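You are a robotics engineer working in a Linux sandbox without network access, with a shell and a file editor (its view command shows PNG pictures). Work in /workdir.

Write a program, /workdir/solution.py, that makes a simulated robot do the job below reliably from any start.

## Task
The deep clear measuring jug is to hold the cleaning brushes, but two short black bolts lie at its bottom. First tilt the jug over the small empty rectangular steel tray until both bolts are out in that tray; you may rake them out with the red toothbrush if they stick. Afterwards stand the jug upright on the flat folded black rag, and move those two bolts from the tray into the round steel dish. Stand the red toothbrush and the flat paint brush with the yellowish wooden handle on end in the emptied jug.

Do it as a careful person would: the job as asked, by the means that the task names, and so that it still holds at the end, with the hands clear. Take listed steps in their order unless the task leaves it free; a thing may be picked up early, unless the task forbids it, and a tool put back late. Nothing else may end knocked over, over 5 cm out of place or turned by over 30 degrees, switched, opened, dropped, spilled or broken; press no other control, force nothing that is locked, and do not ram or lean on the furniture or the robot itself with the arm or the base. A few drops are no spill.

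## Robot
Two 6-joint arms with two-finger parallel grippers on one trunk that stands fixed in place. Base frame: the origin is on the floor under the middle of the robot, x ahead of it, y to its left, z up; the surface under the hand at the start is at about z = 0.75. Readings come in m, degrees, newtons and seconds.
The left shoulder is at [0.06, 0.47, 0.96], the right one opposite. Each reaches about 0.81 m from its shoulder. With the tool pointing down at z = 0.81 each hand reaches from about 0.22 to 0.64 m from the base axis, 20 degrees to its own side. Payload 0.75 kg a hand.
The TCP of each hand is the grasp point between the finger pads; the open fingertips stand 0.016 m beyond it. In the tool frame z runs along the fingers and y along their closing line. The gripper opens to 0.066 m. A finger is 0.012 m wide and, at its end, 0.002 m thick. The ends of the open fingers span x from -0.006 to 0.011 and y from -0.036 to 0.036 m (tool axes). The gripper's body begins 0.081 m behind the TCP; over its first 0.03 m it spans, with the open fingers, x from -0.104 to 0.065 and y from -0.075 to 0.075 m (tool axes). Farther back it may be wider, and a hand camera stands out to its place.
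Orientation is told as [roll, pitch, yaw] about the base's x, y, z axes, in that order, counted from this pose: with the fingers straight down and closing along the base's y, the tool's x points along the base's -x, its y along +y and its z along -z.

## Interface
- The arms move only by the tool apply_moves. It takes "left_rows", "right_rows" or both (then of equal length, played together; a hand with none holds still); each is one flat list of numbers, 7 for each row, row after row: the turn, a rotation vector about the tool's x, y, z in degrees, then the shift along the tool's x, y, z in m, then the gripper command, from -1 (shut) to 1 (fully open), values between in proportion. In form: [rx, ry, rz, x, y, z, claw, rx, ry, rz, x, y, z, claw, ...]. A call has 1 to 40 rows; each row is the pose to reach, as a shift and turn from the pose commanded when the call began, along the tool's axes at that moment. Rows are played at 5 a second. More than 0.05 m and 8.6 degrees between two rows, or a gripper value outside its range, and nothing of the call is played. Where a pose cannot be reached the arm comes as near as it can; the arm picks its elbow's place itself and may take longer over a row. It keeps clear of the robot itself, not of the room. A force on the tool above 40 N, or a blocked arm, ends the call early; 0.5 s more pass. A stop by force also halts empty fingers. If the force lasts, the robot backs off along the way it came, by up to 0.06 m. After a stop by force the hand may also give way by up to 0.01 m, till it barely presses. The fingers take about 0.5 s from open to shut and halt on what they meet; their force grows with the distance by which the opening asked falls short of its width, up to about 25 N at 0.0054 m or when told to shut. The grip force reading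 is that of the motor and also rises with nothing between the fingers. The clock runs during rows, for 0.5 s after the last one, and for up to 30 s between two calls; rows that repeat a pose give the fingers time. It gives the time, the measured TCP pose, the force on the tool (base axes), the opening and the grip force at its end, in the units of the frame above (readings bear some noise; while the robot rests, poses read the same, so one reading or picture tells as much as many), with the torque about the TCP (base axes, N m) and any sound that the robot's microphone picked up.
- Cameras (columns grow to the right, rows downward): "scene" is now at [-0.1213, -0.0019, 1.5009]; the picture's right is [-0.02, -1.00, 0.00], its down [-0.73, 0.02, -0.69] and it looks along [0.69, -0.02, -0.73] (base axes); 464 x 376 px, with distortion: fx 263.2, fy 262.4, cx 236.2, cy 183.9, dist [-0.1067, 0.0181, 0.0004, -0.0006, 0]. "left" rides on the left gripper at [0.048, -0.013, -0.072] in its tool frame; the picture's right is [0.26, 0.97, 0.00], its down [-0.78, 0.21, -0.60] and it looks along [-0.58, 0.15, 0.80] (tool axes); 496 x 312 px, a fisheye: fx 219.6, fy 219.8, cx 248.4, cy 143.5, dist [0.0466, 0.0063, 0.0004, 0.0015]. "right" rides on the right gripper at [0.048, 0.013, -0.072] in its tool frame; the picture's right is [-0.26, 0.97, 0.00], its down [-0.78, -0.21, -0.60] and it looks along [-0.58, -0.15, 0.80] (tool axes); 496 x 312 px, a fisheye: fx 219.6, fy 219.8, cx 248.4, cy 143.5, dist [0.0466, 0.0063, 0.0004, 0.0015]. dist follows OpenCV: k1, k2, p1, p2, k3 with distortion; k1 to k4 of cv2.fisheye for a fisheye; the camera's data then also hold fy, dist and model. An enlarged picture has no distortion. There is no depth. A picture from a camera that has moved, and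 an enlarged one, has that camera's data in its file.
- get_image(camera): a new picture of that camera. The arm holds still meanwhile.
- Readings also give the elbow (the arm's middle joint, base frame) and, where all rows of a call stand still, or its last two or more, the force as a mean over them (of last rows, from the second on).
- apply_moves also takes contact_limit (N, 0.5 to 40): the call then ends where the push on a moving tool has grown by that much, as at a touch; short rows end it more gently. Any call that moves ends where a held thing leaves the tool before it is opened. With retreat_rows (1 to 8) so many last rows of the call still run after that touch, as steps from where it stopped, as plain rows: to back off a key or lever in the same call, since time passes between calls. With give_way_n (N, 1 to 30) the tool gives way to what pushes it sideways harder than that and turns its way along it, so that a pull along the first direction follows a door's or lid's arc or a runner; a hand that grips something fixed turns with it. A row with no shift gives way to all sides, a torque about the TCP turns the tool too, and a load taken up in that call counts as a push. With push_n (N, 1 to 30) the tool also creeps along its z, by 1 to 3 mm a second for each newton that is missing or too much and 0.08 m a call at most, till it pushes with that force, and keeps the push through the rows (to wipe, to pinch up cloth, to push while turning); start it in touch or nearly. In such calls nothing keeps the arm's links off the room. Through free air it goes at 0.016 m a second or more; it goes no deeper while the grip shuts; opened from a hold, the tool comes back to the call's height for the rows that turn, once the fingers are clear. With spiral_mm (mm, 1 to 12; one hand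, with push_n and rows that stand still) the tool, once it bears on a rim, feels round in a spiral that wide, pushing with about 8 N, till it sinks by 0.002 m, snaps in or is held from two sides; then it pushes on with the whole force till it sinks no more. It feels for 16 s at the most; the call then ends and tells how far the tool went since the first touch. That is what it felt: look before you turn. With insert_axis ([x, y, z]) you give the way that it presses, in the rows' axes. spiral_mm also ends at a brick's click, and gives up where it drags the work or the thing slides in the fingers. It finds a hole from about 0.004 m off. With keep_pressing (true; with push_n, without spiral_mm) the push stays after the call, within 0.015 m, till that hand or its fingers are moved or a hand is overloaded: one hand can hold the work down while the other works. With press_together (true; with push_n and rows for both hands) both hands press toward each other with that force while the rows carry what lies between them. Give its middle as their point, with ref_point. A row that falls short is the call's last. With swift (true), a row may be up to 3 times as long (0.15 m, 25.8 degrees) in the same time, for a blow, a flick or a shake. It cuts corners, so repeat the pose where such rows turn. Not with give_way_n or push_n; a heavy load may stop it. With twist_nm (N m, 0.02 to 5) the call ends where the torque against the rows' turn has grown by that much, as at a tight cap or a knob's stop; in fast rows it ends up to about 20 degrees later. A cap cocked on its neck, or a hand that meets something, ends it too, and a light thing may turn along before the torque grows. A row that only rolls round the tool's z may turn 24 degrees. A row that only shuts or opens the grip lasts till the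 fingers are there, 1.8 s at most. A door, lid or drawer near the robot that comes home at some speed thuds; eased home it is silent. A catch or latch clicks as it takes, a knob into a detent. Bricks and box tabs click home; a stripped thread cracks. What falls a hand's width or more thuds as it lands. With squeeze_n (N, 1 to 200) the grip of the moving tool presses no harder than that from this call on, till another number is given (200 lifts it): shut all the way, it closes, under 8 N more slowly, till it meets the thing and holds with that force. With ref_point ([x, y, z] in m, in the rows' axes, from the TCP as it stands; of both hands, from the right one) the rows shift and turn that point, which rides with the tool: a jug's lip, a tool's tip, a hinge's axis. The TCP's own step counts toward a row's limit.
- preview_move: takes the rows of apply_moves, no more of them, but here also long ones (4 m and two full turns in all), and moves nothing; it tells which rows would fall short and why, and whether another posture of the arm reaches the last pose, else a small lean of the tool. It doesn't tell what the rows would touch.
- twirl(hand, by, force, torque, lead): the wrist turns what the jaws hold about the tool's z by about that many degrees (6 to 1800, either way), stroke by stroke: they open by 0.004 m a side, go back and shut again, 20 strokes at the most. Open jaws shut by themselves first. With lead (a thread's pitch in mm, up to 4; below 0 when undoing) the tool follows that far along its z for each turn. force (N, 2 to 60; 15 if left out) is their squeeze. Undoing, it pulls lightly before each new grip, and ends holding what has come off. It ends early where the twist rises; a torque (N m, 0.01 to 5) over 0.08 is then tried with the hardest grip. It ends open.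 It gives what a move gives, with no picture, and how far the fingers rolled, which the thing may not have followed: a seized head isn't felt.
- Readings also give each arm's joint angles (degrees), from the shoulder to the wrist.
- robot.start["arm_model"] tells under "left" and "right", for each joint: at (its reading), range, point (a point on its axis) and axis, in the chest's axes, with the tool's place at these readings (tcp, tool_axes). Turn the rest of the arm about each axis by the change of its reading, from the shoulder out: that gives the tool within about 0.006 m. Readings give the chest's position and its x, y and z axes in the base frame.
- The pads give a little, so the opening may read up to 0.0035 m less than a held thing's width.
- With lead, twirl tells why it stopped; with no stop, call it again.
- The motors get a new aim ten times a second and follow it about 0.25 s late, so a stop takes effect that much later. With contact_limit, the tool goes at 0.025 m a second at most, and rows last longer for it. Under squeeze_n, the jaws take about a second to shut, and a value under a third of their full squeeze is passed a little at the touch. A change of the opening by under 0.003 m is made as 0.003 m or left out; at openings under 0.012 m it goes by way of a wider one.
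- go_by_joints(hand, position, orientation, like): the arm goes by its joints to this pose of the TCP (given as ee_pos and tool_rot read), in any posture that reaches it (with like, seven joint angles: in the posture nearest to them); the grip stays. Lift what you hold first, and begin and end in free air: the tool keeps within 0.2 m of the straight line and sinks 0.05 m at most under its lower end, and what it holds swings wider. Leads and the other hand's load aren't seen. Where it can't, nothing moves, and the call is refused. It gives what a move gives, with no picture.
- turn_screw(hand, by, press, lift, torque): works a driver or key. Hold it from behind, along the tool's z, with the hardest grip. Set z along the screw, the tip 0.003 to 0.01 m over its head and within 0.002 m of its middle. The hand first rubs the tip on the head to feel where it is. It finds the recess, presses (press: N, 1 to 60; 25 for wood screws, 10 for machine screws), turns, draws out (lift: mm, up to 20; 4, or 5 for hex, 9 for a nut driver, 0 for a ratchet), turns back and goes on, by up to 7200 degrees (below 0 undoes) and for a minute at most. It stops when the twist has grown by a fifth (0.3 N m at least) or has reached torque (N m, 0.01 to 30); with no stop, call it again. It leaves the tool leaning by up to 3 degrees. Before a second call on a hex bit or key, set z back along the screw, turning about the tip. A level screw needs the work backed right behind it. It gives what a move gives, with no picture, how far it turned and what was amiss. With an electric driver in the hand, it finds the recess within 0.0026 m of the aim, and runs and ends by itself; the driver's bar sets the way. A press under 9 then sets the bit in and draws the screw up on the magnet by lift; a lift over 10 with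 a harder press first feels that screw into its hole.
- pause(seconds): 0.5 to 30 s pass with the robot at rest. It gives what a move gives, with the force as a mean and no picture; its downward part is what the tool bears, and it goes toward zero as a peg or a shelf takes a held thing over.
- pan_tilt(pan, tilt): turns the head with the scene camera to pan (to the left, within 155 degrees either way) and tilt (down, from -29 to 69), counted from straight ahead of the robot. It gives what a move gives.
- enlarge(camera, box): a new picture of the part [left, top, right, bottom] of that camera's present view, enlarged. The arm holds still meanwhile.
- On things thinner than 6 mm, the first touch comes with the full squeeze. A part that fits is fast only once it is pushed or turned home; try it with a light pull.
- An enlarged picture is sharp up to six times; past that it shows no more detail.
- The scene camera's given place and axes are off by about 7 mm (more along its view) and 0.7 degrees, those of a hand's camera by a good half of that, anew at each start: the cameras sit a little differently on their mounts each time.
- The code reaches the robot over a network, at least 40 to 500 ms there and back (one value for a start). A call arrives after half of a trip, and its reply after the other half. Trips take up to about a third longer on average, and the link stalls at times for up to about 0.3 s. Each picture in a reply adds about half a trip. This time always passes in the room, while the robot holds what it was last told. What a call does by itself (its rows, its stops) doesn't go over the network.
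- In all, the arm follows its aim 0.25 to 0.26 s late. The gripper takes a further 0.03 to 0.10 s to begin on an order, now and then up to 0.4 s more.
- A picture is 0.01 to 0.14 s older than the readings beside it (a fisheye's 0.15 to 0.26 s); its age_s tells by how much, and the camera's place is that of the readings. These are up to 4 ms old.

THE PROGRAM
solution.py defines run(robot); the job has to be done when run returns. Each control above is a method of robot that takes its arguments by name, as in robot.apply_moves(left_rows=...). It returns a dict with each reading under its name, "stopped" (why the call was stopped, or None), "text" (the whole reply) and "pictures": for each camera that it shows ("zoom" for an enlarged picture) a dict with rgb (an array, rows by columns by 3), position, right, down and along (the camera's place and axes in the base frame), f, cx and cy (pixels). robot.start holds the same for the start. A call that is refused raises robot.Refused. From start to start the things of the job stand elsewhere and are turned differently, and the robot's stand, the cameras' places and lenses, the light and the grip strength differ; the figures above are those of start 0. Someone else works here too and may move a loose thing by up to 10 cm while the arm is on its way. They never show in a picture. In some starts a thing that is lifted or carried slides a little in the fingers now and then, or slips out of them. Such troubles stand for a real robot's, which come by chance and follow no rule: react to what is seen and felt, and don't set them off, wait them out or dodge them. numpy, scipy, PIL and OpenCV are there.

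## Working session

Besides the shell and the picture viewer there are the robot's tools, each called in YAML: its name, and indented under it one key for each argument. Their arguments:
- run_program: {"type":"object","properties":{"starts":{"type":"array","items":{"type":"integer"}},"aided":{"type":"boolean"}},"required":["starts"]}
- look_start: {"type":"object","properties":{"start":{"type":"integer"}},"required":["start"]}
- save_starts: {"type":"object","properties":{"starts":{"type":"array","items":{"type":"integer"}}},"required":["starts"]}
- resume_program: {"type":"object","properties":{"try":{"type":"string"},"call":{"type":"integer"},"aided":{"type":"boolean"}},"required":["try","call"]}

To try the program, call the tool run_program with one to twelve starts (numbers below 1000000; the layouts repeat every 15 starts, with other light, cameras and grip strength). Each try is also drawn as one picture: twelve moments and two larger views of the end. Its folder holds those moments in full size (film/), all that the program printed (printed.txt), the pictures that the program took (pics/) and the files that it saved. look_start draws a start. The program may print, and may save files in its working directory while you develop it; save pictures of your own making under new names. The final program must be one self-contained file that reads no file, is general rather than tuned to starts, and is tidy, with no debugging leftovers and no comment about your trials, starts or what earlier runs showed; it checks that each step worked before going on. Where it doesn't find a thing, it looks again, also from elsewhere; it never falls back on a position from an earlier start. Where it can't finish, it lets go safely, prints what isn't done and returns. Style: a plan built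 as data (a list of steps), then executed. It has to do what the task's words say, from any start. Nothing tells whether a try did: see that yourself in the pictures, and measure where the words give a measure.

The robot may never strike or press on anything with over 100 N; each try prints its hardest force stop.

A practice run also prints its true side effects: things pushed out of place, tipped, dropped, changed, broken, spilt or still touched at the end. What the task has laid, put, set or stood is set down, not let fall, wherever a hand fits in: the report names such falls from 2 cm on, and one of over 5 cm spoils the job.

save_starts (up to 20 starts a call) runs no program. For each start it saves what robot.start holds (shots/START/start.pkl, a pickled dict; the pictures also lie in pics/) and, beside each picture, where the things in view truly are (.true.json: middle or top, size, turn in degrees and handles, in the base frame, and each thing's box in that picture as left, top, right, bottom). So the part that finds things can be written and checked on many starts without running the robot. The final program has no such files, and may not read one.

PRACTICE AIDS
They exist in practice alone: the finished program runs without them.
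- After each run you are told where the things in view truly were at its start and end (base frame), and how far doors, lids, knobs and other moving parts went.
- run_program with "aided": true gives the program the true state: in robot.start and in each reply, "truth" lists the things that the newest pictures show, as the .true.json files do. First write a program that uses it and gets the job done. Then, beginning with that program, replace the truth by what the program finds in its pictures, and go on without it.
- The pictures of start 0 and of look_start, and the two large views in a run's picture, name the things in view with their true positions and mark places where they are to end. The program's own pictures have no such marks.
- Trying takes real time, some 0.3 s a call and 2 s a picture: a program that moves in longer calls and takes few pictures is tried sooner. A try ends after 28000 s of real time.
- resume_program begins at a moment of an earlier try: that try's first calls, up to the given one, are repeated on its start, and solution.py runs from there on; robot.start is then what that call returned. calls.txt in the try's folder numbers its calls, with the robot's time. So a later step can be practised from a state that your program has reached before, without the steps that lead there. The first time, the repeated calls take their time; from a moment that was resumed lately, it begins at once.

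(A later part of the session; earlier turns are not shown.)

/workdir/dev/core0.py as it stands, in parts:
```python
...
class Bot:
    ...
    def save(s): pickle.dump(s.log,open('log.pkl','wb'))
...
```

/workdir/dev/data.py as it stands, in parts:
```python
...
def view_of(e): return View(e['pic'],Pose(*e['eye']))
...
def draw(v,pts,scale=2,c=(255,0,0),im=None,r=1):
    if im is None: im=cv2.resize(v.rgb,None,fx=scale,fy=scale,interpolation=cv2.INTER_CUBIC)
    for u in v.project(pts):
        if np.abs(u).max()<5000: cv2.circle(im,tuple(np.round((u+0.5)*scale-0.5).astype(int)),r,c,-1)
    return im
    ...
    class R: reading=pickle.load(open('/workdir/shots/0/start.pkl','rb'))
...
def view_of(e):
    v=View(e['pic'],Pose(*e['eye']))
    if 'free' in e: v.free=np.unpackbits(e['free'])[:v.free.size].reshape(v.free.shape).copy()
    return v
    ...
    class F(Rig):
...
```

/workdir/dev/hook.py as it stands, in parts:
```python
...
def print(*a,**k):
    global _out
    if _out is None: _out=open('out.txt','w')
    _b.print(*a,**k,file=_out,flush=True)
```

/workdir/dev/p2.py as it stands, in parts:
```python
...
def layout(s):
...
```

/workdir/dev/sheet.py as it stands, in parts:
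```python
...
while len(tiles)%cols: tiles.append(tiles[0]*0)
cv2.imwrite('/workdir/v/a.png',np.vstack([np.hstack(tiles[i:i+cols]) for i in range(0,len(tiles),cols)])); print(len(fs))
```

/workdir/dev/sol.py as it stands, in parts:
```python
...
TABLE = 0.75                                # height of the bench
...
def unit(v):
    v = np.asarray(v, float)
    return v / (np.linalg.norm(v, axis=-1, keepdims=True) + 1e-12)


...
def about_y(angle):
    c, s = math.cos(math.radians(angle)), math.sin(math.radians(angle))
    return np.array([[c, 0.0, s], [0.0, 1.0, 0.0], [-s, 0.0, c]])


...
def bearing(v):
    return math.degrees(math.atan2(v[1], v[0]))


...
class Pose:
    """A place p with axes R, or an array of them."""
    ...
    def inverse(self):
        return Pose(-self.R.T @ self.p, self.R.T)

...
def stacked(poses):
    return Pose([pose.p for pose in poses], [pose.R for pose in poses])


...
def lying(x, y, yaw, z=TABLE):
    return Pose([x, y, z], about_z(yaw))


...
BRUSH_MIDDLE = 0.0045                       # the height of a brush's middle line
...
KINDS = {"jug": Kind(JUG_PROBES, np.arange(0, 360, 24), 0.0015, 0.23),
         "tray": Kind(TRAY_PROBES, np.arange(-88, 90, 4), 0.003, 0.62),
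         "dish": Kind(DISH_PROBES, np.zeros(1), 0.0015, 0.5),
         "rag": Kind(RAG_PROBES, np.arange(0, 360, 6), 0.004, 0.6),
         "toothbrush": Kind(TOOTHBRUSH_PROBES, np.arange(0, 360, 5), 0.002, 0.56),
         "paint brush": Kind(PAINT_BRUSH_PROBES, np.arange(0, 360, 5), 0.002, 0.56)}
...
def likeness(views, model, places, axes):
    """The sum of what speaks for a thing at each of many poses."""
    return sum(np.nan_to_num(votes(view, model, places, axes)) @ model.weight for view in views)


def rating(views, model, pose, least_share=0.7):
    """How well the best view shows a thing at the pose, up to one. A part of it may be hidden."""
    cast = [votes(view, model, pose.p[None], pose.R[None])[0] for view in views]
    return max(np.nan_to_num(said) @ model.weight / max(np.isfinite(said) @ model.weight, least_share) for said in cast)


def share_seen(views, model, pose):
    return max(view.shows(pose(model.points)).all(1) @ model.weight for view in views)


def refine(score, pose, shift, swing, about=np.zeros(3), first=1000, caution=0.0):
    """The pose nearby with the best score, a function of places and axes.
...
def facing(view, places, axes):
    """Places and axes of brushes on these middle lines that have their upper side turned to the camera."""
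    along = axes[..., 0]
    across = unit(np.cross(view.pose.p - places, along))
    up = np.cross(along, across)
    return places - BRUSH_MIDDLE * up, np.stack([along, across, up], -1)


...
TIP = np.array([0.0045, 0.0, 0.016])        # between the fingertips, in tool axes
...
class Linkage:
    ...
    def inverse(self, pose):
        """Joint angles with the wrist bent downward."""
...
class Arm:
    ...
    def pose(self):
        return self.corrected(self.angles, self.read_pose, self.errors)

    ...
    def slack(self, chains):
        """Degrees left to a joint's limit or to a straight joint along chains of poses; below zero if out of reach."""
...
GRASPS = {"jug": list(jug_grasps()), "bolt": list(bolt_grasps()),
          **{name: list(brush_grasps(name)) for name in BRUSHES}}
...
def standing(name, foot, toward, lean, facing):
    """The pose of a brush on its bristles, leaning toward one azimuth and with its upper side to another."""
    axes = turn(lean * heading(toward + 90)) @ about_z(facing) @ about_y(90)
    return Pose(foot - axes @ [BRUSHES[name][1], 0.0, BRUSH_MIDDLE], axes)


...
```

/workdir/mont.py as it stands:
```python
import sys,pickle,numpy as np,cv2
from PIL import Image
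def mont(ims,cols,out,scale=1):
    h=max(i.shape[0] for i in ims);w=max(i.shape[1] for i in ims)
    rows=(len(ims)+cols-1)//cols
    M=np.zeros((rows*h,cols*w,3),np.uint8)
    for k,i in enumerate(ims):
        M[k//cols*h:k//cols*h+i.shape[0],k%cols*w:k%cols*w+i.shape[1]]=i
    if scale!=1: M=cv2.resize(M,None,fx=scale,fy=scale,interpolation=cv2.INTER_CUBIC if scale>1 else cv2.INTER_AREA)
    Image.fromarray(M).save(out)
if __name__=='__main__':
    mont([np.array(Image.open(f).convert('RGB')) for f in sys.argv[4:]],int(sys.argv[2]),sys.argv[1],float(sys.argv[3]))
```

```bash
cd /workdir/dev && cat data.py h4.py p2.py dbg.py; ls ../runs | tail -30
```

```text
import sys,pickle,glob; sys.path.insert(0,'/workdir'); sys.path.insert(0,'/workdir/dev')
from sol import *
from mont import mont
np.set_printoptions(suppress=True,linewidth=200,precision=3)
SURV=['runs/007_start0']+[f'runs/008_start{s}' for s in (2,3,5,6,7,8,10,11,13)]
def log(run): return pickle.load(open(f'/workdir/{run}/log.pkl','rb'))
def survey(run):
    L=log(run); given=View(L[0]['pic']).pose
    head=next((e['head'] for e in L if np.any(e['head'])),np.zeros(6))
    eye=adjusted(given,head)
    return [View(e['pic'],eye) for e in L[1:7]], L[0]['truth']
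def view_of(e): return View(e['pic'],Pose(*e['eye']))
def up(im): return np.ascontiguousarray(im[::-1,::-1])
def rect(view,pose,ra,rb,res,grid=0.01,gain=1,A=(1,0,0),B=(0,1,0),lab=2):
    a=np.arange(ra[0],ra[1],res); b=np.arange(rb[1],rb[0],-res)
    P=pose(a[None,:,None]*np.array(A)+b[:,None,None]*np.array(B))
    im=pick_pixels(view.rgb,view.project(P),cv2.INTER_CUBIC)
    if gain!=1:
        m=np.median(im[im.sum(2)>0]); im=np.clip((im.astype(float)-m)*gain+128,0,255).astype(np.uint8)
    im=np.ascontiguousarray(im)
    if grid:
        for x in np.arange(np.ceil(ra[0]/grid),ra[1]/grid):
            px=int(round((x*grid-ra[0])/res))
            if x%lab==0: cv2.putText(im,str(int(round(x*grid*1000))),(px-8,10),0,0.35,(255,255,0))
            for y in np.arange(np.ceil(rb[0]/grid),rb[1]/grid):
                py=int(round((rb[1]-y*grid)/res)); cv2.circle(im,(px,py),1,(0,255,0) if x and y else (255,0,0),-1)
                if y%lab==0: cv2.putText(im,str(int(round(y*grid*1000))),(0,py+4),0,0.35,(255,255,0))
    return im
def true(T,name):
    return [t for t in T if t['name']==name]
def draw(v,pts,scale=2,c=(255,0,0),im=None,r=1):
    if im is None: im=cv2.resize(v.rgb,None,fx=scale,fy=scale,interpolation=cv2.INTER_CUBIC)
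    for u in v.project(pts):
        if np.abs(u).max()<5000: cv2.circle(im,tuple(np.round((u+0.5)*scale-0.5).astype(int)),r,c,-1)
    return im
def boost(v,g=2.5):
    v2=View(dict(v.picture),v.pose); m=np.median(v.rgb); v2.rgb=np.clip((v.rgb.astype(float)-m)*g+128,0,255).astype(np.uint8); return v2
def fake_arms():
    class R: reading=pickle.load(open('/workdir/shots/0/start.pkl','rb'))
    return {h:Arm(R,h) for h in HANDS}
def view_of(e):
    v=View(e['pic'],Pose(*e['eye']))
    if 'free' in e: v.free=np.unpackbits(e['free'])[:v.free.size].reshape(v.free.shape).copy()
    return v
def find_run(p): return sorted(glob.glob(f'/workdir/runs/{p}*'),key=len)[0][9:]
NAMES={'jug':'measuring jug','tray':'small steel tray','dish':'steel parts dish','rag':'folded dark rag','toothbrush':'old toothbrush','paint brush':'parts brush','bolt':'short bolt'}
def true_pose(t,n):
    c=np.array(t['centre']); y=t['yaw']
    if n=='jug': c=c-0.015*heading(y); y+=180
    if n=='tray': y+=90
    return lying(c[0],c[1],y)
import os
def offset(run):
    """calibrated minus true, as a function of place"""
    f=f'/workdir/{run}/off.pkl'
    if not os.path.exists(f):
        v,T=survey(run); m=mosaic(v); A=[];B=[]
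        for n in('tray','dish','rag'):
            t=true_pose(true(T,NAMES[n])[0],n); p=search([m],n,Grid.around(t.p,0.025,KINDS[n].step),count=1); A.append(t.p[:2]); B.append(p.p[:2])
        pickle.dump((np.array(A),np.array(B)),open(f,'wb'))
    A,B=pickle.load(open(f,'rb')); return np.r_[(B-A).mean(0),0]
_S=pickle.load(open('/workdir/shots/0/start.pkl','rb'))
def add_free(e):
    if 'free' in e: return
    class F(Rig):
        def __init__(s):
            s.reading=dict(_S); s.reading.update(e['read']); s.arms={h:Arm(s,h) for h in HANDS}
            for h in HANDS: s.arms[h].errors=e['errors'][h]
        def picture(s,*a): return e['pic']
        def eye(s,*a): return Pose(*e['eye'])
    e['free']=np.packbits(F().look(e['cam']).free)
from data import *
D=pickle.load(open('holds.pkl','rb')); R=[]
for run,n,h,es in D:
    views=[view_of(e) for e in es]; name=h[1]; g=Pose(h[2],h[3]); tool=Pose(h[4],h[5]); kind=KINDS[name]
    model=kind.probes._replace(points=g.inverse()(kind.probes.points))
    seat=refine(functools.partial(likeness,views,model),tool,(0.002,0.001,0.002),(1.5,5,1.5),TIP,4000,0.03)
    r=[rating([v],model,seat) for v in views]; d=tool.inverse()@seat
    R.append((max(r),*r,turn_vector(d.R)[1],(tool@g.inverse()).tilt,run,n,name))
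for name in BRUSHES:
    r=[x for x in R if x[-1]==name]; a=np.array([x[:5] for x in r]); print(name,len(r),'below',(a[:,0]<0.56).sum(),'\n',np.percentile(a,[0,5,25,50,95,100],axis=0).round(2))
    for x in sorted(r)[:7]: print('   ',np.array(x[:5]).round(2),x[5:7])
from data import *
import time,json
arms=list(fake_arms().values())
NAMES={'jug':'measuring jug','tray':'small steel tray','dish':'steel parts dish','rag':'folded dark rag','toothbrush':'old toothbrush','paint brush':'parts brush'}
def layout(s):
    T=json.load(open(glob.glob(f'/workdir/shots/{s}/**/*scene*.true.json',recursive=True)[0]))
    if isinstance(T,dict): T=T.get('things',T)
    th={}
    for n in NAMES:
        t=true(T,NAMES[n])[0]; c=np.array(t['centre']); y=t['yaw']
        if n=='jug': c=c-0.015*heading(y); y+=180
        if n=='tray': y+=90
        th[n]=lying(c[0],c[1],y)
    return th
def desc(h):
    z=h.grasp.pose.R[:,2]; return f"{h.arm.name[0]} z={z.round(2)} p={(h.grasp.pose.p*1e3).round()} up={h.grasp.pose.R[2,0]>0:d}"
def plan(th,name,ways,home):
    t0=time.time(); room=Room([(n,p) for n,p in th.items() if n!=name]); out=''
    for _ in range(2):
        starts=rated_holds(arms,name,from_above([(th[name],0)]),room,shape=bare); h,m=best_hold(starts,ways,room)
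        if m>2.3 or _: break
        d=best_detour(starts,rated_holds(arms,name,ways,room,m-1.0),spare_ways(name,home,room),room)
        if not d: break
        th[name]=d[1][-1]; out+=f'DETOUR {desc(d[0])} -> {th[name].p[:2]} {th[name].yaw:.0f} | '
    if not h: print(f'   {name[:5]} NONE {out} {time.time()-t0:.0f}s',[(round(m,1),desc(h)) for m,h in starts[:1]]); return None
    w,f=best_way([h],ways,room); m=[m for m,x in starts if x is h][0]; T=w@h.grasp.pose
    print(f"   {name[:5]} {out}{desc(h)} pick {m:.1f} fin {f:.1f} free {freedom(h.arm,T,carried(h),room,0):.1f} toolz {T[-1].R[:,2].round(1)} z {w[-1].p[2]:.3f} {time.time()-t0:.0f}s")
    return w[-1]
if __name__=='__main__':
  for s in map(int,sys.argv[1:]):
    th=layout(s); print(s); home=th['jug'].p
    plan(th,'jug',pouring_ways(th['tray'],125),home)
    th['jug']=plan(th,'jug',rag_ways(th['rag']),home)
    th['bolt']=th['tray']@lying(0.03,0.02,40*s,0.002); th['bolt']=plan(th,'bolt',basin_ways('dish',th['dish']),home) or th['bolt']
    for b in BRUSHES: th[b]=plan(th,b,jug_ways(th['jug'],b),home) or th[b]


# ---- development: tracing of the job
def _P(p): return f"({p.p[0]:.3f},{p.p[1]:.3f},{p.p[2]:.3f} yaw {p.yaw:.0f} tilt {p.tilt:.0f})"
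def _wrap(cls,name):
    f=getattr(cls,name)
    def g(self,*a,**k):
        old=_logged.tag; _logged.tag=name+''.join(' '+x for x in a if isinstance(x,str))+''.join(' '+x.name for x in a if isinstance(x,Hold))
        t=_time.process_time(); print(f'> {_logged.tag}')
        h0=getattr(self,'hold',None)
        try: r=f(self,*a,**k)
        finally: tag,_logged.tag=_logged.tag,old
        if name=='check_hold':
            d=h0.grasp.pose.inverse()@self.hold.grasp.pose
            print('   seat change mm',((d(TIP)-TIP)*1e3).round(1),'deg',turn_vector(d.R).round(1))
        if name=='count_bolts': print('   bolts',a[0],[_P(b) for b in self.bolts[a[0]]])
        if name in('finds_again','finds_bolt_again','take','sees_standing') and not r: print('   NO',tag)
        if _time.process_time()-t>8: print(f'< {tag} cpu {_time.process_time()-t:.0f}')
        return r
    setattr(cls,name,g)
for _c,_s in((Bench,'finds_again locate take_stock count_bolts finds_bolt_again stray_bolts sees_standing'),(Hands,'check_hold take bring put fetch let_go'),(Job,'recover pour stand_jug move_bolt stand_brush')):
    for _n in _s.split(): _wrap(_c,_n)
_spot=Bench.spot
def _spot2(self,views,name,*a,**k):
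    r=_spot(self,views,name,*a,**k); print('   spot',name,len(views),_P(r[0]),round(float(r[1]),2)); return r
Bench.spot=_spot2
_sure=sure_bolts
def sure_bolts(c):
    r=_sure(c); rest=[b.score for b in c if all(bolts_apart(b,o) for o in r)]
    print('   sure',[round(float(b.score),2) for b in r],'next',round(float(max(rest,default=0)),2)); return r
_fs=find_standing
def find_standing(v,name,jug):
    p,s=_fs(v,name,jug); print('   standing',name,len(v),round(float(s),2),'foot',((p([BRUSHES[name][1],0,0.0045])-jug.p)*1e3).round(),'lean',round(math.degrees(math.acos(-p.R[2,0]))),'toward',round(bearing(-p.R[:,0]))); return p,s
_look=Rig.look
def _look2(self,*a,**k):
    v=_look(self,*a,**k); _LOG[-1]['free']=np.packbits(v.free); 
    if _JOB: j=_JOB[0]; h=j.hands.hold; _LOG[-1]['things']={n:(p.p,p.R) for n,p in j.things.items()}; _LOG[-1]['hold']=h and (h.arm.name,h.name,h.grasp.pose.p,h.grasp.pose.R,h.arm.pose.p,h.arm.pose.R)
    return v
Rig.look=_look2
_JOB=[]
_init=Job.__init__
def _init2(self,robot): _init(self,robot); _JOB[:]=[self]
Job.__init__=_init2
_run=run
def run(robot):
    import traceback
    try: _run(robot)
    except Exception: print(traceback.format_exc()); raise
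    finally:
        print('END clock',_JOB[0].rig.reading['clock'],'calls',_logged.n,'pictures',len(_LOG),'cpu',round(_time.process_time())); _save()
        _out.close(); _b.print(*[l for l in open('out.txt').read().split('\n') if l.startswith(('While','Not done','The ','END'))],sep='\n')
_TN={'toothbrush':'old toothbrush','paint brush':'parts brush'}
_call2=Rig.call
def _call3(self,control,**a):
    r=_call2(self,control,**a)
    h=_JOB and _JOB[0].hands.hold
    if h and control=='apply_moves' and h.name in _TN:
        for t in r.get('truth') or []:
            if t['name']==_TN[h.name]:
                P=h.arm.pose@h.grasp.pose.inverse(); print('      truly',t['centre'],t['yaw'],'tilt',t.get('tilt'),'believed',_P(P))
    return r
Rig.call=_call3
_holds=Hands.holds
def _holds2(self,name):
    r=_holds(self,name); print('   holds',name,len(r),[(round(float(m),1),h.arm.name[0],h.grasp.cost) for m,h in r[:3]]); return r
Hands.holds=_holds2
025_start60
026_start49
026_start50
026_start53
026_start56
026_start57
026_start58
026_start61
026_start62
026_start63
026_start65
026_start66
026_start68
027_start101
027_start102
027_start103
027_start104
027_start105
027_start106
027_start107
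027_start108
027_start109
027_start110
027_start111
027_start112
028_start102
028_start107
028_start109
028_start110
029_start102
```

```bash
cd /workdir/dev && export OMP_NUM_THREADS=1 OPENBLAS_NUM_THREADS=1 && cat mont.py ../mont.py 2>/dev/null | head -30; cat > h6.py <<'E'
from data import *
D=pickle.load(open('holds.pkl','rb')); ims=[]
S=[d for d in D if d[2][1]==sys.argv[1]]
for run,n,h,es in S[::len(S)//12][:12]:
    v=view_of(es[1]); g=Pose(h[2],h[3]); tool=Pose(h[4],h[5]); B=tool@g.inverse()
    im=draw(v,B(np.array([[x,0,0.0045] for x in (-0.06,-0.02,0.02,0.053,0.081)])),1,r=2)
    s=360/max(im.shape[:2]); im=cv2.resize(im,None,fx=s,fy=s); o=np.zeros((360,360,3),np.uint8); o[:im.shape[0],:im.shape[1]]=im[:360,:360]
    cv2.putText(o,f'{run[-12:]} {B.tilt:.0f}',(2,14),0,0.45,(255,255,0)); ims.append(o)
from PIL import Image
Image.fromarray(np.vstack([np.hstack(ims[i:i+4]) for i in range(0,12,4)])).save('/workdir/v/a.png')
E
python3 h6.py toothbrush
```

```text
import sys,pickle,numpy as np,cv2
from PIL import Image
def mont(ims,cols,out,scale=1):
    h=max(i.shape[0] for i in ims);w=max(i.shape[1] for i in ims)
    rows=(len(ims)+cols-1)//cols
    M=np.zeros((rows*h,cols*w,3),np.uint8)
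    for k,i in enumerate(ims):
        M[k//cols*h:k//cols*h+i.shape[0],k%cols*w:k%cols*w+i.shape[1]]=i
    if scale!=1: M=cv2.resize(M,None,fx=scale,fy=scale,interpolation=cv2.INTER_CUBIC if scale>1 else cv2.INTER_AREA)
    Image.fromarray(M).save(out)
if __name__=='__main__':
    mont([np.array(Image.open(f).convert('RGB')) for f in sys.argv[4:]],int(sys.argv[2]),sys.argv[1],float(sys.argv[3]))
```

View /workdir/v/a.png

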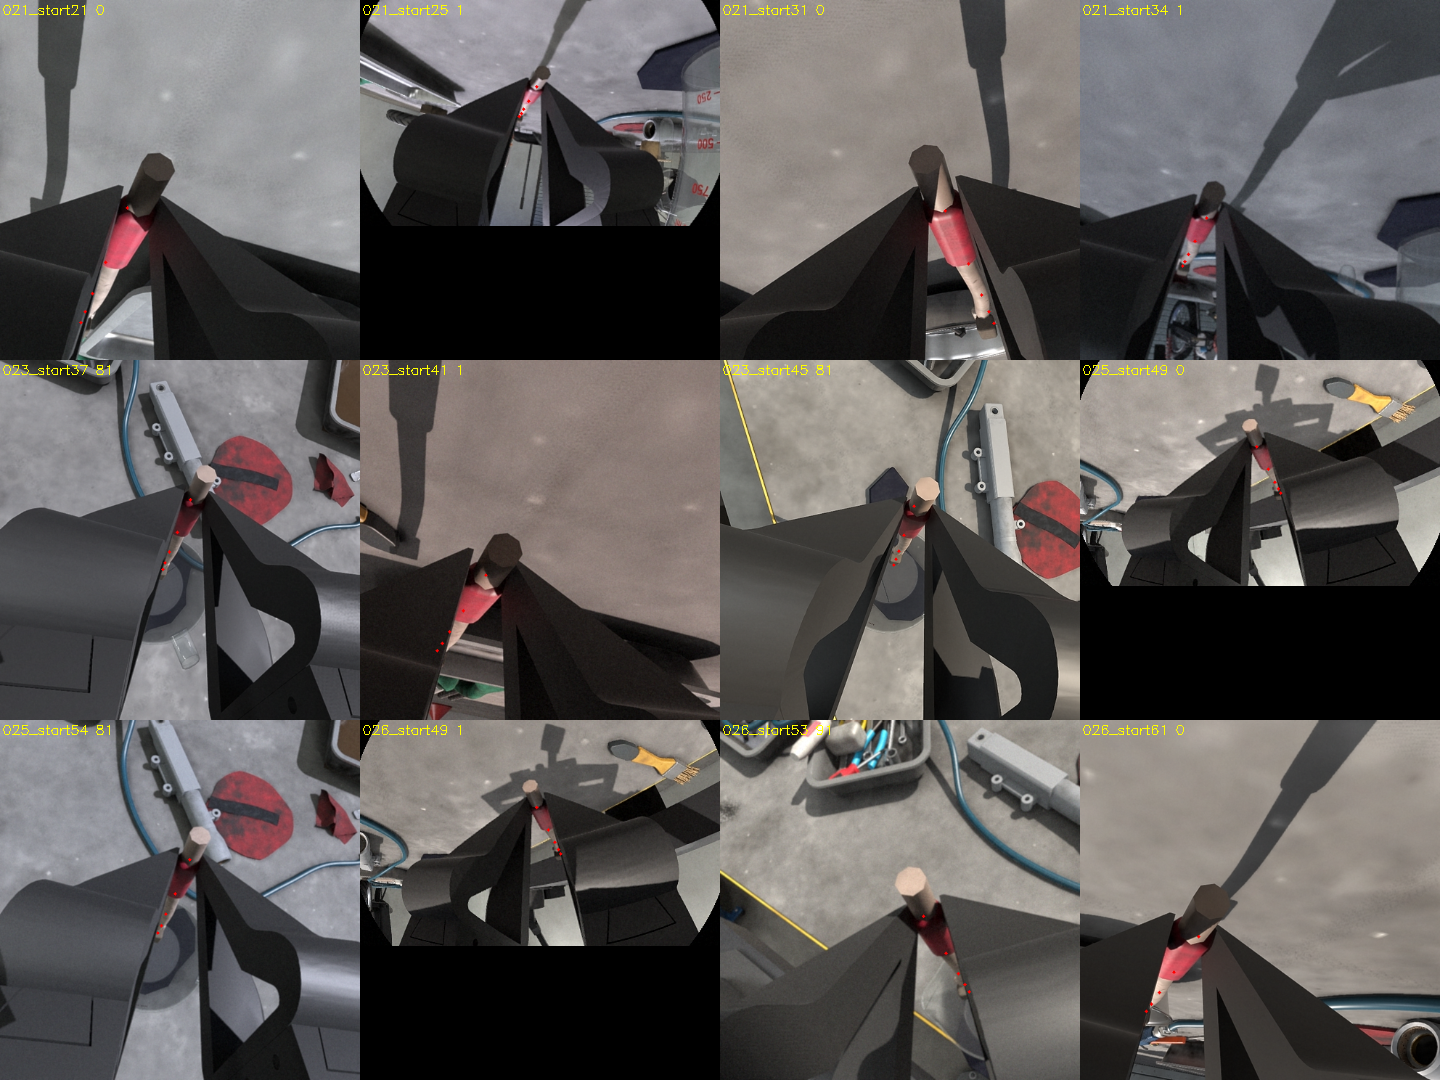

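```bash
cd /workdir/dev && export OMP_NUM_THREADS=1 OPENBLAS_NUM_THREADS=1 && cat > h7.py <<'E'
from data import *
D=pickle.load(open('holds.pkl','rb')); R=[]
def fit(views,name,g,tool,shift,swing,first,caution):
    line=g.inverse()@lying(0,0,0,BRUSH_MIDDLE); P=KINDS[name].probes
    def sc(p,R):
        L=Pose(p,R)@line
        return sum(likeness([v],P,*facing(v,L.p,L.R)) for v in views)
    seat=refine(sc,tool,shift,swing,TIP,first,caution); L=seat@line
    return seat,[rating([v],P,Pose(*facing(v,L.p,L.R))) for v in views],[share_seen([v],P,Pose(*facing(v,L.p,L.R))) for v in views]
if __name__=='__main__':
  for run,n,h,es in D:
    views=[view_of(e) for e in es]; name=h[1]; g=Pose(h[2],h[3]); tool=Pose(h[4],h[5]); kind=KINDS[name]
    B=tool@g.inverse()
    if B.tilt<45: continue
    seat,r,seen=fit(views,name,g,tool,(0.002,0.001,0.002),(1.5,5,1.5),4000,0.03)
    s=unit(B.p-views[0].pose.p)
    R.append((name[0],s@tool.R[:,2],seen[0],*r))
  for name in 'tp':
    a=np.array(sorted(x[1:] for x in R if x[0]==name)); print(name,len(a),'cos | seen, head, hand')
    for c in np.array_split(a,8): print('  ',len(c),c[:,0].min().round(2),c[:,0].max().round(2),'seen',np.percentile(c[:,1],[0,50]).round(2),'head',np.percentile(c[:,2],[0,50]).round(2),'hand',np.percentile(c[:,3],[0,50]).round(2))
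E
time python3 h7.py
cat > h8.py <<'E'
from data import *
D=pickle.load(open('holds.pkl','rb')); ims=[]
S=[]
for d in D:
    run,n,h,es=d; g=Pose(h[2],h[3]); tool=Pose(h[4],h[5]); B=tool@g.inverse()
    if h[1]==sys.argv[1] and B.tilt>45: S.append((unit(B.p-Pose(*es[0]['eye']).p)@tool.R[:,2],d))
S.sort(key=lambda x:x[0])
for c,(run,n,h,es) in [S[int(i)] for i in np.linspace(0,len(S)-1,12)]:
    v=view_of(es[0]); g=Pose(h[2],h[3]); tool=Pose(h[4],h[5]); B=tool@g.inverse()
    im=v.rgb.copy(); im[v.free==0]=im[v.free==0]//2+np.array([0,0,90],np.uint8)
    im=draw(v,B(np.array([[x,0,0.0045] for x in (-0.06,-0.02,0.02,0.053,0.081)])),1,r=1,im=im,c=(0,255,0))
    s=360/max(im.shape[:2]); im=cv2.resize(im,None,fx=s,fy=s); o=np.zeros((360,360,3),np.uint8); o[:im.shape[0],:im.shape[1]]=im[:360,:360]
    cv2.putText(o,f'{run[-12:]} {c:.2f}',(2,14),0,0.45,(255,255,0)); ims.append(o)
mont(ims,4,'/workdir/v/a.png')
E
python3 h8.py toothbrush
```

```text
t 45 cos | seen, head, hand
   6 0.05 0.19 seen [0.95 0.97] head [0.58 0.67] hand [0.05 0.07]
   6 0.44 0.8 seen [0.22 0.79] head [0.2  0.67] hand [0.02 0.12]
   6 0.8 0.88 seen [0.29 0.52] head [0.2  0.38] hand [0.1  0.16]
   6 0.89 0.9 seen [0.29 0.29] head [0.22 0.26] hand [0.04 0.13]
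   6 0.92 0.93 seen [0.14 0.29] head [0.14 0.25] hand [0.05 0.07]
   5 0.93 0.94 seen [0.   0.37] head [0.   0.12] hand [0.06 0.09]
   5 0.95 0.95 seen [0.29 0.29] head [0.13 0.2 ] hand [0.05 0.12]
   5 0.96 0.98 seen [0. 0.] head [0. 0.] hand [0.07 0.12]
p 44 cos | seen, head, hand
   6 -0.14 0.02 seen [1. 1.] head [0.61 0.66] hand [0.46 0.5 ]
   6 0.02 0.05 seen [0.96 1.  ] head [0.54 0.66] hand [0.44 0.5 ]
   6 0.05 0.09 seen [1. 1.] head [0.64 0.75] hand [0.41 0.48]
   6 0.09 0.45 seen [0.92 1.  ] head [0.38 0.54] hand [0.36 0.49]
   5 0.52 0.87 seen [0.67 0.78] head [0.2  0.45] hand [0.33 0.55]
   5 0.9 0.93 seen [0.57 0.68] head [0.39 0.46] hand [0.41 0.56]
   5 0.93 0.95 seen [0.04 0.4 ] head [0.06 0.33] hand [0.32 0.48]
   5 0.95 0.99 seen [0.   0.43] head [0.  0.3] hand [0.45 0.57]
real	0m40.287s
user	0m33.974s
sys	0m8.332s
```

View /workdir/v/a.png

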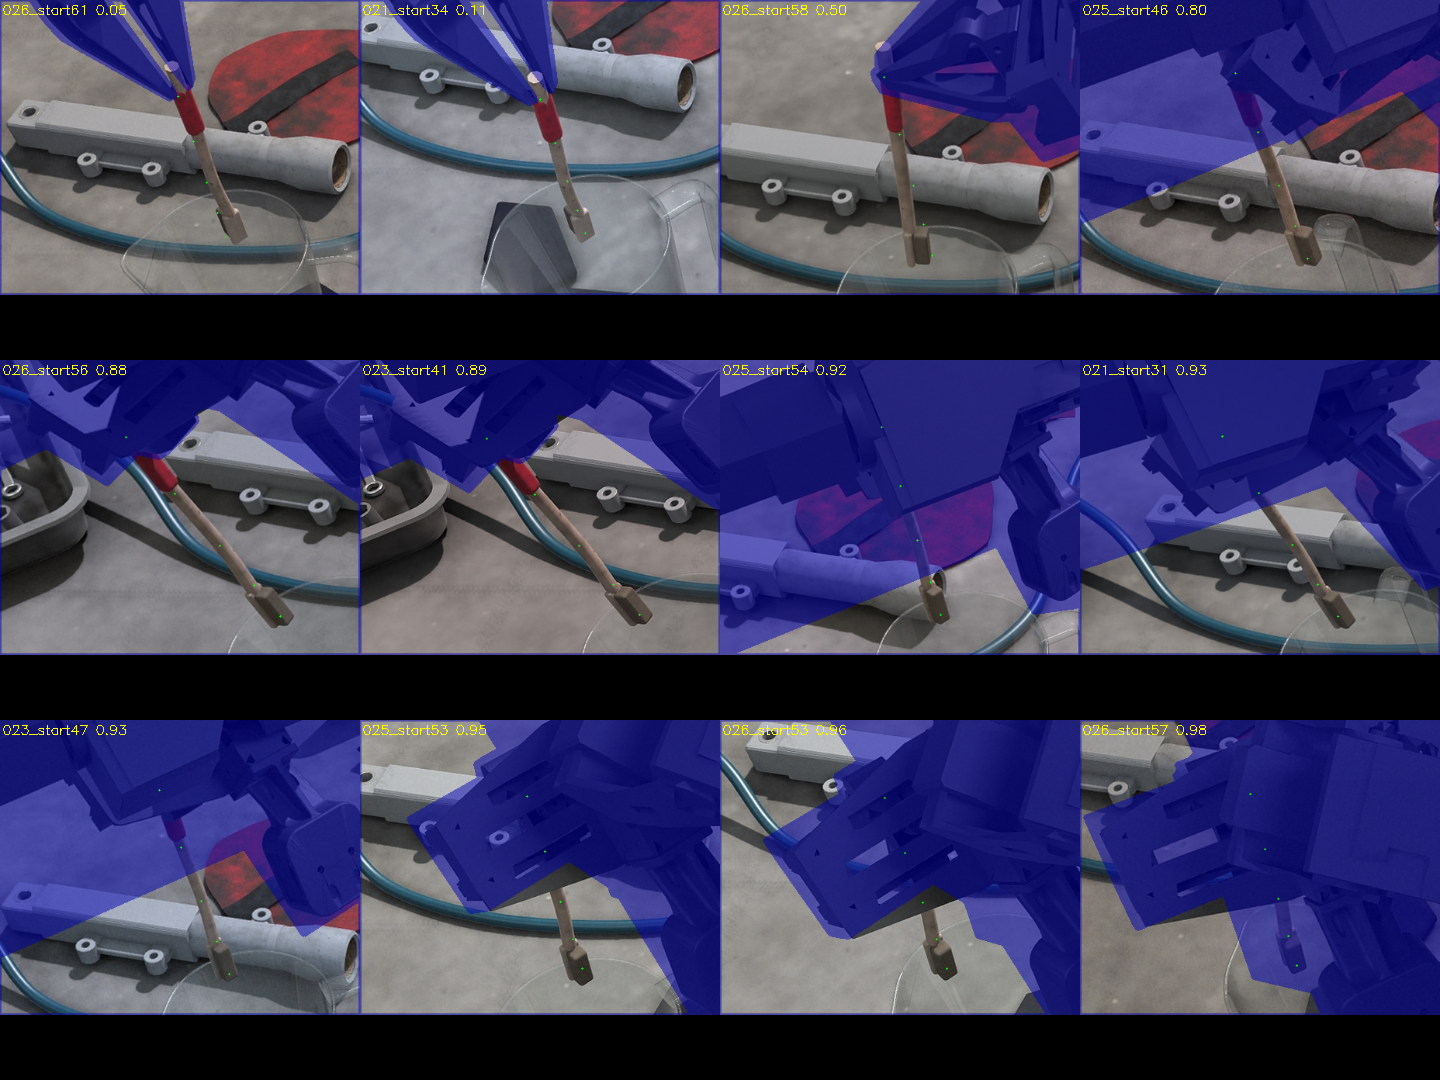

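```bash
cd /workdir/dev && export OMP_NUM_THREADS=1 OPENBLAS_NUM_THREADS=1 && cat > h9.py <<'E'
from data import *
import time
D=pickle.load(open('holds.pkl','rb')); R=[]
def fit(views,name,g,tool,first=8000,caution=0.02):
    line=g.inverse()@lying(0,0,0,BRUSH_MIDDLE); P=KINDS[name].probes
    def each(p,R):
        L=Pose(p,R)@line
        return np.array([likeness([v],P,*facing(v,L.p,L.R)) for v in views])
    seat=refine(lambda *a:each(*a).sum(0),tool,(0.004,0.001,0.004),(1.5,25,1.5),TIP,first,caution)
    return seat,each(seat.p[None],seat.R[None])[:,0]
rng=np.random.default_rng(0)
for run,n,h,es in D[int(sys.argv[1])::2]:
    views=[view_of(e) for e in es]; name=h[1]; g=Pose(h[2],h[3]); tool=Pose(h[4],h[5])
    B=tool@g.inverse(); c=unit(B.p-views[0].pose.p)@tool.R[:,2]
    out=[]
    for d in (0,rng.uniform(20,40)):
        # belief: the brush less drooped than it is
        Rr=about_y(d); g2=g@Pose(TIP-Rr@TIP,Rr)
        t0=time.time(); seat,s=fit(views,name,g2,tool); F=seat@g2.inverse()
        out+=[d,np.linalg.norm(F([0.078,0,0])-B([0.078,0,0]))*1e3,*s]
    R.append((name[0],run,n,B.tilt,c,*out))
pickle.dump(R,open(f'/tmp/h9_{sys.argv[1]}.pkl','wb')); print(time.time()-t0)
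E
(python3 h9.py 0 & python3 h9.py 1; wait); cat > h10.py <<'E'
from data import *
R=sum((pickle.load(open(f'/tmp/h9_{k}.pkl','rb')) for k in (0,1)),[])
for nm in 'tp':
  a=np.array([r[3:] for r in R if r[0]==nm]); print(nm,len(a))
  for off,lab in((2,'true belief'),(6,'wrong belief')):
    e=a[:,off+1]; s=a[:,off+2:off+4].max(1)
    for lo,hi in((0,.3),(.3,.35),(.35,.4),(.4,.45),(.45,.5),(.5,.6),(.6,2)):
        k=(s>=lo)&(s<hi); print('  ',lab,lo,hi,k.sum(),'tip err',np.percentile(e[k],[50,90,100]).round() if k.any() else '')
E
python3 h10.py
```

```text
1.1311089992523193
1.252166748046875
t 113
   true belief 0 0.3 35 tip err [ 4. 12. 55.]
   true belief 0.3 0.35 4 tip err [31. 47. 49.]
   true belief 0.35 0.4 7 tip err [ 7. 37. 40.]
   true belief 0.4 0.45 8 tip err [ 8. 37. 39.]
   true belief 0.45 0.5 5 tip err [36. 47. 53.]
   true belief 0.5 0.6 9 tip err [11. 72. 78.]
   true belief 0.6 2 45 tip err [ 4.  8. 41.]
   wrong belief 0 0.3 44 tip err [  8.  77. 122.]
   wrong belief 0.3 0.35 1 tip err [27. 27. 27.]
   wrong belief 0.35 0.4 7 tip err [ 8. 19. 35.]
   wrong belief 0.4 0.45 7 tip err [ 8. 35. 37.]
   wrong belief 0.45 0.5 3 tip err [33. 44. 46.]
   wrong belief 0.5 0.6 6 tip err [ 9. 24. 38.]
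   wrong belief 0.6 2 45 tip err [ 4. 11. 36.]
p 142
   true belief 0 0.3 3 tip err [4. 5. 6.]
   true belief 0.3 0.35 9 tip err [ 7. 15. 15.]
   true belief 0.35 0.4 22 tip err [ 4.  8. 12.]
   true belief 0.4 0.45 12 tip err [ 4.  8. 12.]
   true belief 0.45 0.5 12 tip err [ 5.  7. 27.]
   true belief 0.5 0.6 17 tip err [ 5. 13. 16.]
   true belief 0.6 2 67 tip err [4. 6. 8.]
   wrong belief 0 0.3 3 tip err [37. 63. 69.]
   wrong belief 0.3 0.35 10 tip err [10. 41. 42.]
   wrong belief 0.35 0.4 20 tip err [ 4. 17. 44.]
   wrong belief 0.4 0.45 13 tip err [ 4.  8. 12.]
   wrong belief 0.45 0.5 13 tip err [ 5.  7. 31.]
   wrong belief 0.5 0.6 15 tip err [ 6. 14. 16.]
   wrong belief 0.6 2 68 tip err [4. 6. 8.]
```

```bash
cd /workdir/dev && export OMP_NUM_THREADS=1 OPENBLAS_NUM_THREADS=1 && cat > h11.py <<'E'
from p2 import *
eye=np.array([-0.12,0,1.5])
for s in (0,3,7): print({n:(p.p[:2].round(2),round(p.yaw)) for n,p in layout(s).items()})
g=GRASPS['toothbrush'][0]
for arm in arms:
  print(arm.name)
  for x in (0.28,0.34,0.40,0.46):
    for y in (-0.3,-0.15,0,0.15,0.3):
        foot=np.array([x,y,TABLE+0.17]); az=bearing(foot-eye)
        fs=np.arange(-120,121,15)
        P=stacked([standing('toothbrush',foot,0,0,az+f) for f in fs])@g.pose
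        print('  ',x,y,' '.join(f'{v:4.0f}' for v in arm.slack(P[:,None])))
print(fs)
E
python3 h11.py
```

```text
{'jug': (array([ 0.45, -0.1 ]), 90), 'tray': (array([ 0.43, -0.38]), 0), 'dish': (array([ 0.72, -0.24]), -97), 'rag': (array([0.4 , 0.26]), -101), 'toothbrush': (array([ 0.34, -0.19]), -90), 'paint brush': (array([ 0.27, -0.2 ]), -125)}
{'jug': (array([0.45, 0.  ]), 90), 'tray': (array([ 0.43, -0.28]), 0), 'dish': (array([ 0.71, -0.22]), -90), 'rag': (array([0.35, 0.34]), -61), 'toothbrush': (array([ 0.28, -0.04]), -125), 'paint brush': (array([ 0.24, -0.22]), -89)}
{'jug': (array([0.45, 0.  ]), 90), 'tray': (array([ 0.43, -0.28]), 0), 'dish': (array([ 0.7 , -0.15]), 81), 'rag': (array([0.38, 0.22]), 6), 'toothbrush': (array([ 0.34, -0.08]), -84), 'paint brush': (array([ 0.28, -0.1 ]), -140)}
right
   0.28 -0.3   33   -3   34   43   48   39   30   22   15    8    1   -3   -7   -8   -6   -3    2
   0.28 -0.15   22   -1   20   34   49   49   37   25   14    3   -7  -17  -25  -30  -26  -18   -9
   0.28 0   10   16   28   43   52   38   21  -28  -28  -28  -28  -30  -33  -32  -28  -28  -28
   0.28 0.15   15   37   20  -28  -28  -28  -28  -28  -28  -28  -28  -30  -29  -28  -28  -28  -28
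   0.28 0.3  -28  -28  -28  -28  -28  -28  -28  -28  -28  -28  -28  -28  -28  -28  -28  -28  -28
   0.34 -0.3   11   22   36   51   48   37   27   17    9    1   -6  -11  -14  -13   -9   -3    4
   0.34 -0.15   14   14   27   41   55   42   29   17    4  -10  -28  -32  -35  -35  -31  -28   -8
   0.34 0   -3   21   34   49   43   29  -28  -28  -28  -28  -28  -31  -32  -30  -28  -28  -28
   0.34 0.15   17   24  -28  -28  -28  -28  -28  -28  -28  -28  -28  -30  -28  -28  -28  -28  -28
   0.34 0.3  -28  -28  -28  -28  -28  -28  -28  -28  -28  -28  -28  -28  -28  -28  -28  -28  -28
   0.4 -0.3    7   24   39   53   45   33   22   11    1   -9  -18  -24  -26  -22  -14   -5    5
   0.4 -0.15   -3   19   33   48   49   35   21    6  -28  -28  -28  -33  -35  -32  -28  -28  -28
   0.4 0   10   27   41   42   30  -28  -28  -28  -28  -28  -28  -31  -31  -28  -28  -28  -28
   0.4 0.15    5  -28  -28  -28  -28  -28  -28  -28  -28  -28  -28  -29  -28  -28  -28  -28  -28
   0.4 0.3  -28  -28  -28  -28  -28  -28  -28  -28  -28  -28  -28  -28  -28  -28  -28  -28  -28
   0.46 -0.3   15   28   43   54   41   28   15    1  -14  -28  -32  -35  -35  -30  -28   -9    5
   0.46 -0.15   14   25   39   54   41   26  -12  -28  -28  -28  -29  -33  -33  -29  -28  -28  -28
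   0.46 0   18   33   39   23  -28  -28  -28  -28  -28  -28  -28  -31  -30  -28  -28  -28  -28
   0.46 0.15  -28  -28  -28  -28  -28  -28  -28  -28  -28  -28  -28  -29  -28  -28  -28  -28  -28
   0.46 0.3  -28  -28  -28  -28  -28  -28  -28  -28  -28  -28  -28  -28  -28  -28  -28  -28  -28
left
   0.28 -0.3  -28  -28  -28  -28  -28  -28  -28  -28  -28  -28  -28  -28  -28  -28  -28  -28  -28
   0.28 -0.15  -28  -28  -28  -28  -29  -30  -28  -28  -28  -28  -28  -28  -28  -28   20   36   15
   0.28 0  -28  -28  -28  -32  -33  -30  -28  -28  -28  -28   21   38   52   43   28   16   10
   0.28 0.15   -9  -19  -26  -30  -26  -17   -7    3   14   25   37   49   49   34   20   -1   22
   0.28 0.3    2   -3   -7   -8   -7   -3    1    8   15   22   30   39   48   43   34   -3   33
   0.34 -0.3  -28  -28  -28  -28  -28  -28  -28  -28  -28  -28  -28  -28  -28  -28  -28  -28  -28
   0.34 -0.15  -28  -28  -28  -28  -28  -30  -28  -28  -28  -28  -28  -28  -28  -28  -28   24   17
   0.34 0  -28  -28  -28  -30  -32  -31  -28  -28  -28  -28  -28   29   43   49   34   21   -3
   0.34 0.15   -8  -28  -31  -35  -35  -32  -28  -10    4   17   29   42   55   41   27   14   14
   0.34 0.3    4   -3   -9  -13  -14  -11   -6    1    9   18   27   37   48   51   36   22   11
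   0.4 -0.3  -28  -28  -28  -28  -28  -28  -28  -28  -28  -28  -28  -28  -28  -28  -28  -28  -28
   0.4 -0.15  -28  -28  -28  -28  -28  -29  -28  -28  -28  -28  -28  -28  -28  -28  -28  -28    5
   0.4 0  -28  -28  -28  -28  -31  -31  -28  -28  -28  -28  -28  -28   30   42   41   27   10
   0.4 0.15  -28  -28  -28  -32  -35  -33  -28  -28  -28    6   21   35   49   48   33   19   -3
   0.4 0.3    5   -5  -14  -22  -26  -24  -18   -9    1   11   22   33   45   53   39   24    7
   0.46 -0.3  -28  -28  -28  -28  -28  -28  -28  -28  -28  -28  -28  -28  -28  -28  -28  -28  -28
   0.46 -0.15  -28  -28  -28  -28  -28  -29  -28  -28  -28  -28  -28  -28  -28  -28  -28  -28  -28
   0.46 0  -28  -28  -28  -28  -30  -31  -28  -28  -28  -28  -28  -28  -28   23   39   33   18
   0.46 0.15  -28  -28  -28  -29  -33  -33  -29  -28  -28  -28  -13   26   41   54   39   25   14
   0.46 0.3    5   -9  -28  -30  -35  -35  -32  -28  -14    1   15   28   41   54   43   28   15
[-120 -105  -90  -75  -60  -45  -30  -15    0   15   30   45   60   75   90  105  120]
```

```bash
cd /workdir && cat runs/027_start109/printed.txt; ls runs/027_start109 | head; wc -l runs/027_start109/calls.txt; tail -n 150 runs/027_start109/calls.txt | cut -c1-130 | awk '{printf "%s | ", $0} END {print ""}' | cut -c1-7000
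```

```text
While trying to stand the toothbrush in the jug: no hand can take the toothbrush where it has to go.
While trying to stand the paint brush in the jug: the right arm was stopped: stopped in row 7 (right hand): the held thing left the tool; the commanded pose is now the measured one.
While trying to stand the paint brush in the jug: the right hand cannot reach [ 0.37 -0.08  0.96].
While trying to stand the paint brush in the jug: the left arm was stopped: stopped in row 5 (left hand): the held thing left the tool; the commanded pose is now the measured one.
The job is done.
calls.txt
film
film.png
pics
printed.txt
solution.py
419 runs/027_start109/calls.txt
270 620.5 s enlarge | 271 620.7 s enlarge | 272 626.3 s apply_moves | 273 626.4 s enlarge | 274 626.7 s enlarge | 275 627.2 s enlarge | 276 627.4 s enlarge | 277 629.8 s apply_moves | 278 633.6 s apply_moves | 279 635.1 s apply_moves | 280 637.0 s apply_moves | 281 639.3 s apply_moves | 282 642.3 s apply_moves | 283 642.5 s enlarge | 284 643.2 s enlarge | 285 645.2 s apply_moves | 286 649.5 s apply_moves | 287 649.6 s enlarge | 288 654.8 s apply_moves | 289 654.9 s enlarge | 290 655.7 s enlarge | 291 672.5 s apply_moves | 292 672.7 s enlarge | 293 672.9 s get_image | 294 675.5 s apply_moves | 295 676.5 s apply_moves | 296 676.7 s enlarge | 297 677.0 s get_image | 298 679.3 s apply_moves | 299 680.8 s apply_moves | 300 681.8 s apply_moves | 301 683.3 s apply_moves | 302 685.6 s apply_moves | 303 685.8 s enlarge | 304 686.0 s get_image | 305 689.4 s apply_moves | 306 691.2 s apply_moves | 307 698.8 s apply_moves | 308 699.0 s enlarge | 309 699.2 s enlarge | 310 699.5 s enlarge | 311 699.7 s enlarge | 312 699.9 s enlarge | 313 700.3 s enlarge | 314 708.7 s enlarge | 315 709.5 s enlarge | 316 716.6 s apply_moves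 | 317 724.5 s apply_moves | 318 724.7 s enlarge | 319 725.0 s enlarge | 320 727.5 s apply_moves | 321 727.6 s enlarge | 322 727.9 s get_image | 323 730.2 s apply_moves | 324 731.7 s apply_moves | 325 732.8 s apply_moves | 326 734.4 s apply_moves | 327 736.3 s apply_moves | 328 737.8 s apply_moves | 329 739.7 s apply_moves | 330 739.8 s enlarge | 331 740.1 s get_image | 332 749.9 s apply_moves | 333 752.4 s apply_moves | 334 752.5 s enlarge | 335 752.8 s get_image | 336 755.1 s apply_moves | 337 756.8 s apply_moves | 338 758.2 s apply_moves | 339 759.5 s apply_moves | 340 761.8 s apply_moves | 341 768.7 s apply_moves | 342 770.1 s apply_moves | 343 775.9 s apply_moves | 344 776.0 s enlarge | 345 776.2 s get_image | 346 778.2 s apply_moves | 347 778.3 s enlarge | 348 778.6 s get_image | 349 781.1 s apply_moves | 350 782.4 s apply_moves | 351 783.9 s apply_moves | 352 785.5 s apply_moves | 353 787.0 s apply_moves | 354 789.2 s apply_moves | 355 791.1 s apply_moves | 356 793.6 s apply_moves | 357 799.1 s apply_moves | 358 799.3 s enlarge | 359 799.5 s enlarge | 360 799.7 s enlarge | 361 800.0 s enlarge | 362 800.3 s enlarge | 363 800.5 s enlarge | 364 809.5 s enlarge | 365 810.2 s enlarge | 366 818.9 s apply_moves | 367 819.0 s enlarge | 368 819.3 s get_image | 369 821.8 s apply_moves | 370 822.2 s enlarge | 371 822.4 s get_image | 372 824.8 s apply_moves | 373 826.2 s apply_moves | 374 828.0 s apply_moves | 375 829.7 s apply_moves | 376 831.1 s apply_moves | 377 832.8 s apply_moves | 378 833.0 s enlarge | 379 833.2 s get_image | 380 839.0 s apply_moves | 381 839.2 s enlarge | 382 839.4 s enlarge | 383 840.5 s enlarge | 384 840.8 s enlarge | 385 843.0 s apply_moves | 386 844.0 s apply_moves | 387 845.1 s apply_moves | 388 848.8 s apply_moves | 389 849.8 s apply_moves | 390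 851.3 s apply_moves | 391 852.8 s apply_moves | 392 854.8 s apply_moves | 393 860.1 s apply_moves | 394 860.3 s enlarge | 395 861.1 s enlarge | 396 863.1 s apply_moves | 397 867.1 s apply_moves | 398 867.3 s enlarge | 399 874.5 s apply_moves | 400 874.6 s enlarge | 401 875.1 s enlarge | 402 875.8 s enlarge | 403 877.6 s apply_moves | 404 882.1 s apply_moves | 405 882.2 s enlarge | 406 883.0 s enlarge | 407 883.8 s enlarge | 408 884.5 s enlarge | 409 889.7 s apply_moves | 410 889.8 s enlarge | 411 890.7 s enlarge | 412 894.9 s apply_moves | 413 895.0 s enlarge | 414 900.8 s apply_moves | 415 901.0 s enlarge | 416 901.7 s enlarge | 417 905.9 s apply_moves | 418 906.1 s enlarge | 419 913.3 s apply_moves | 
```

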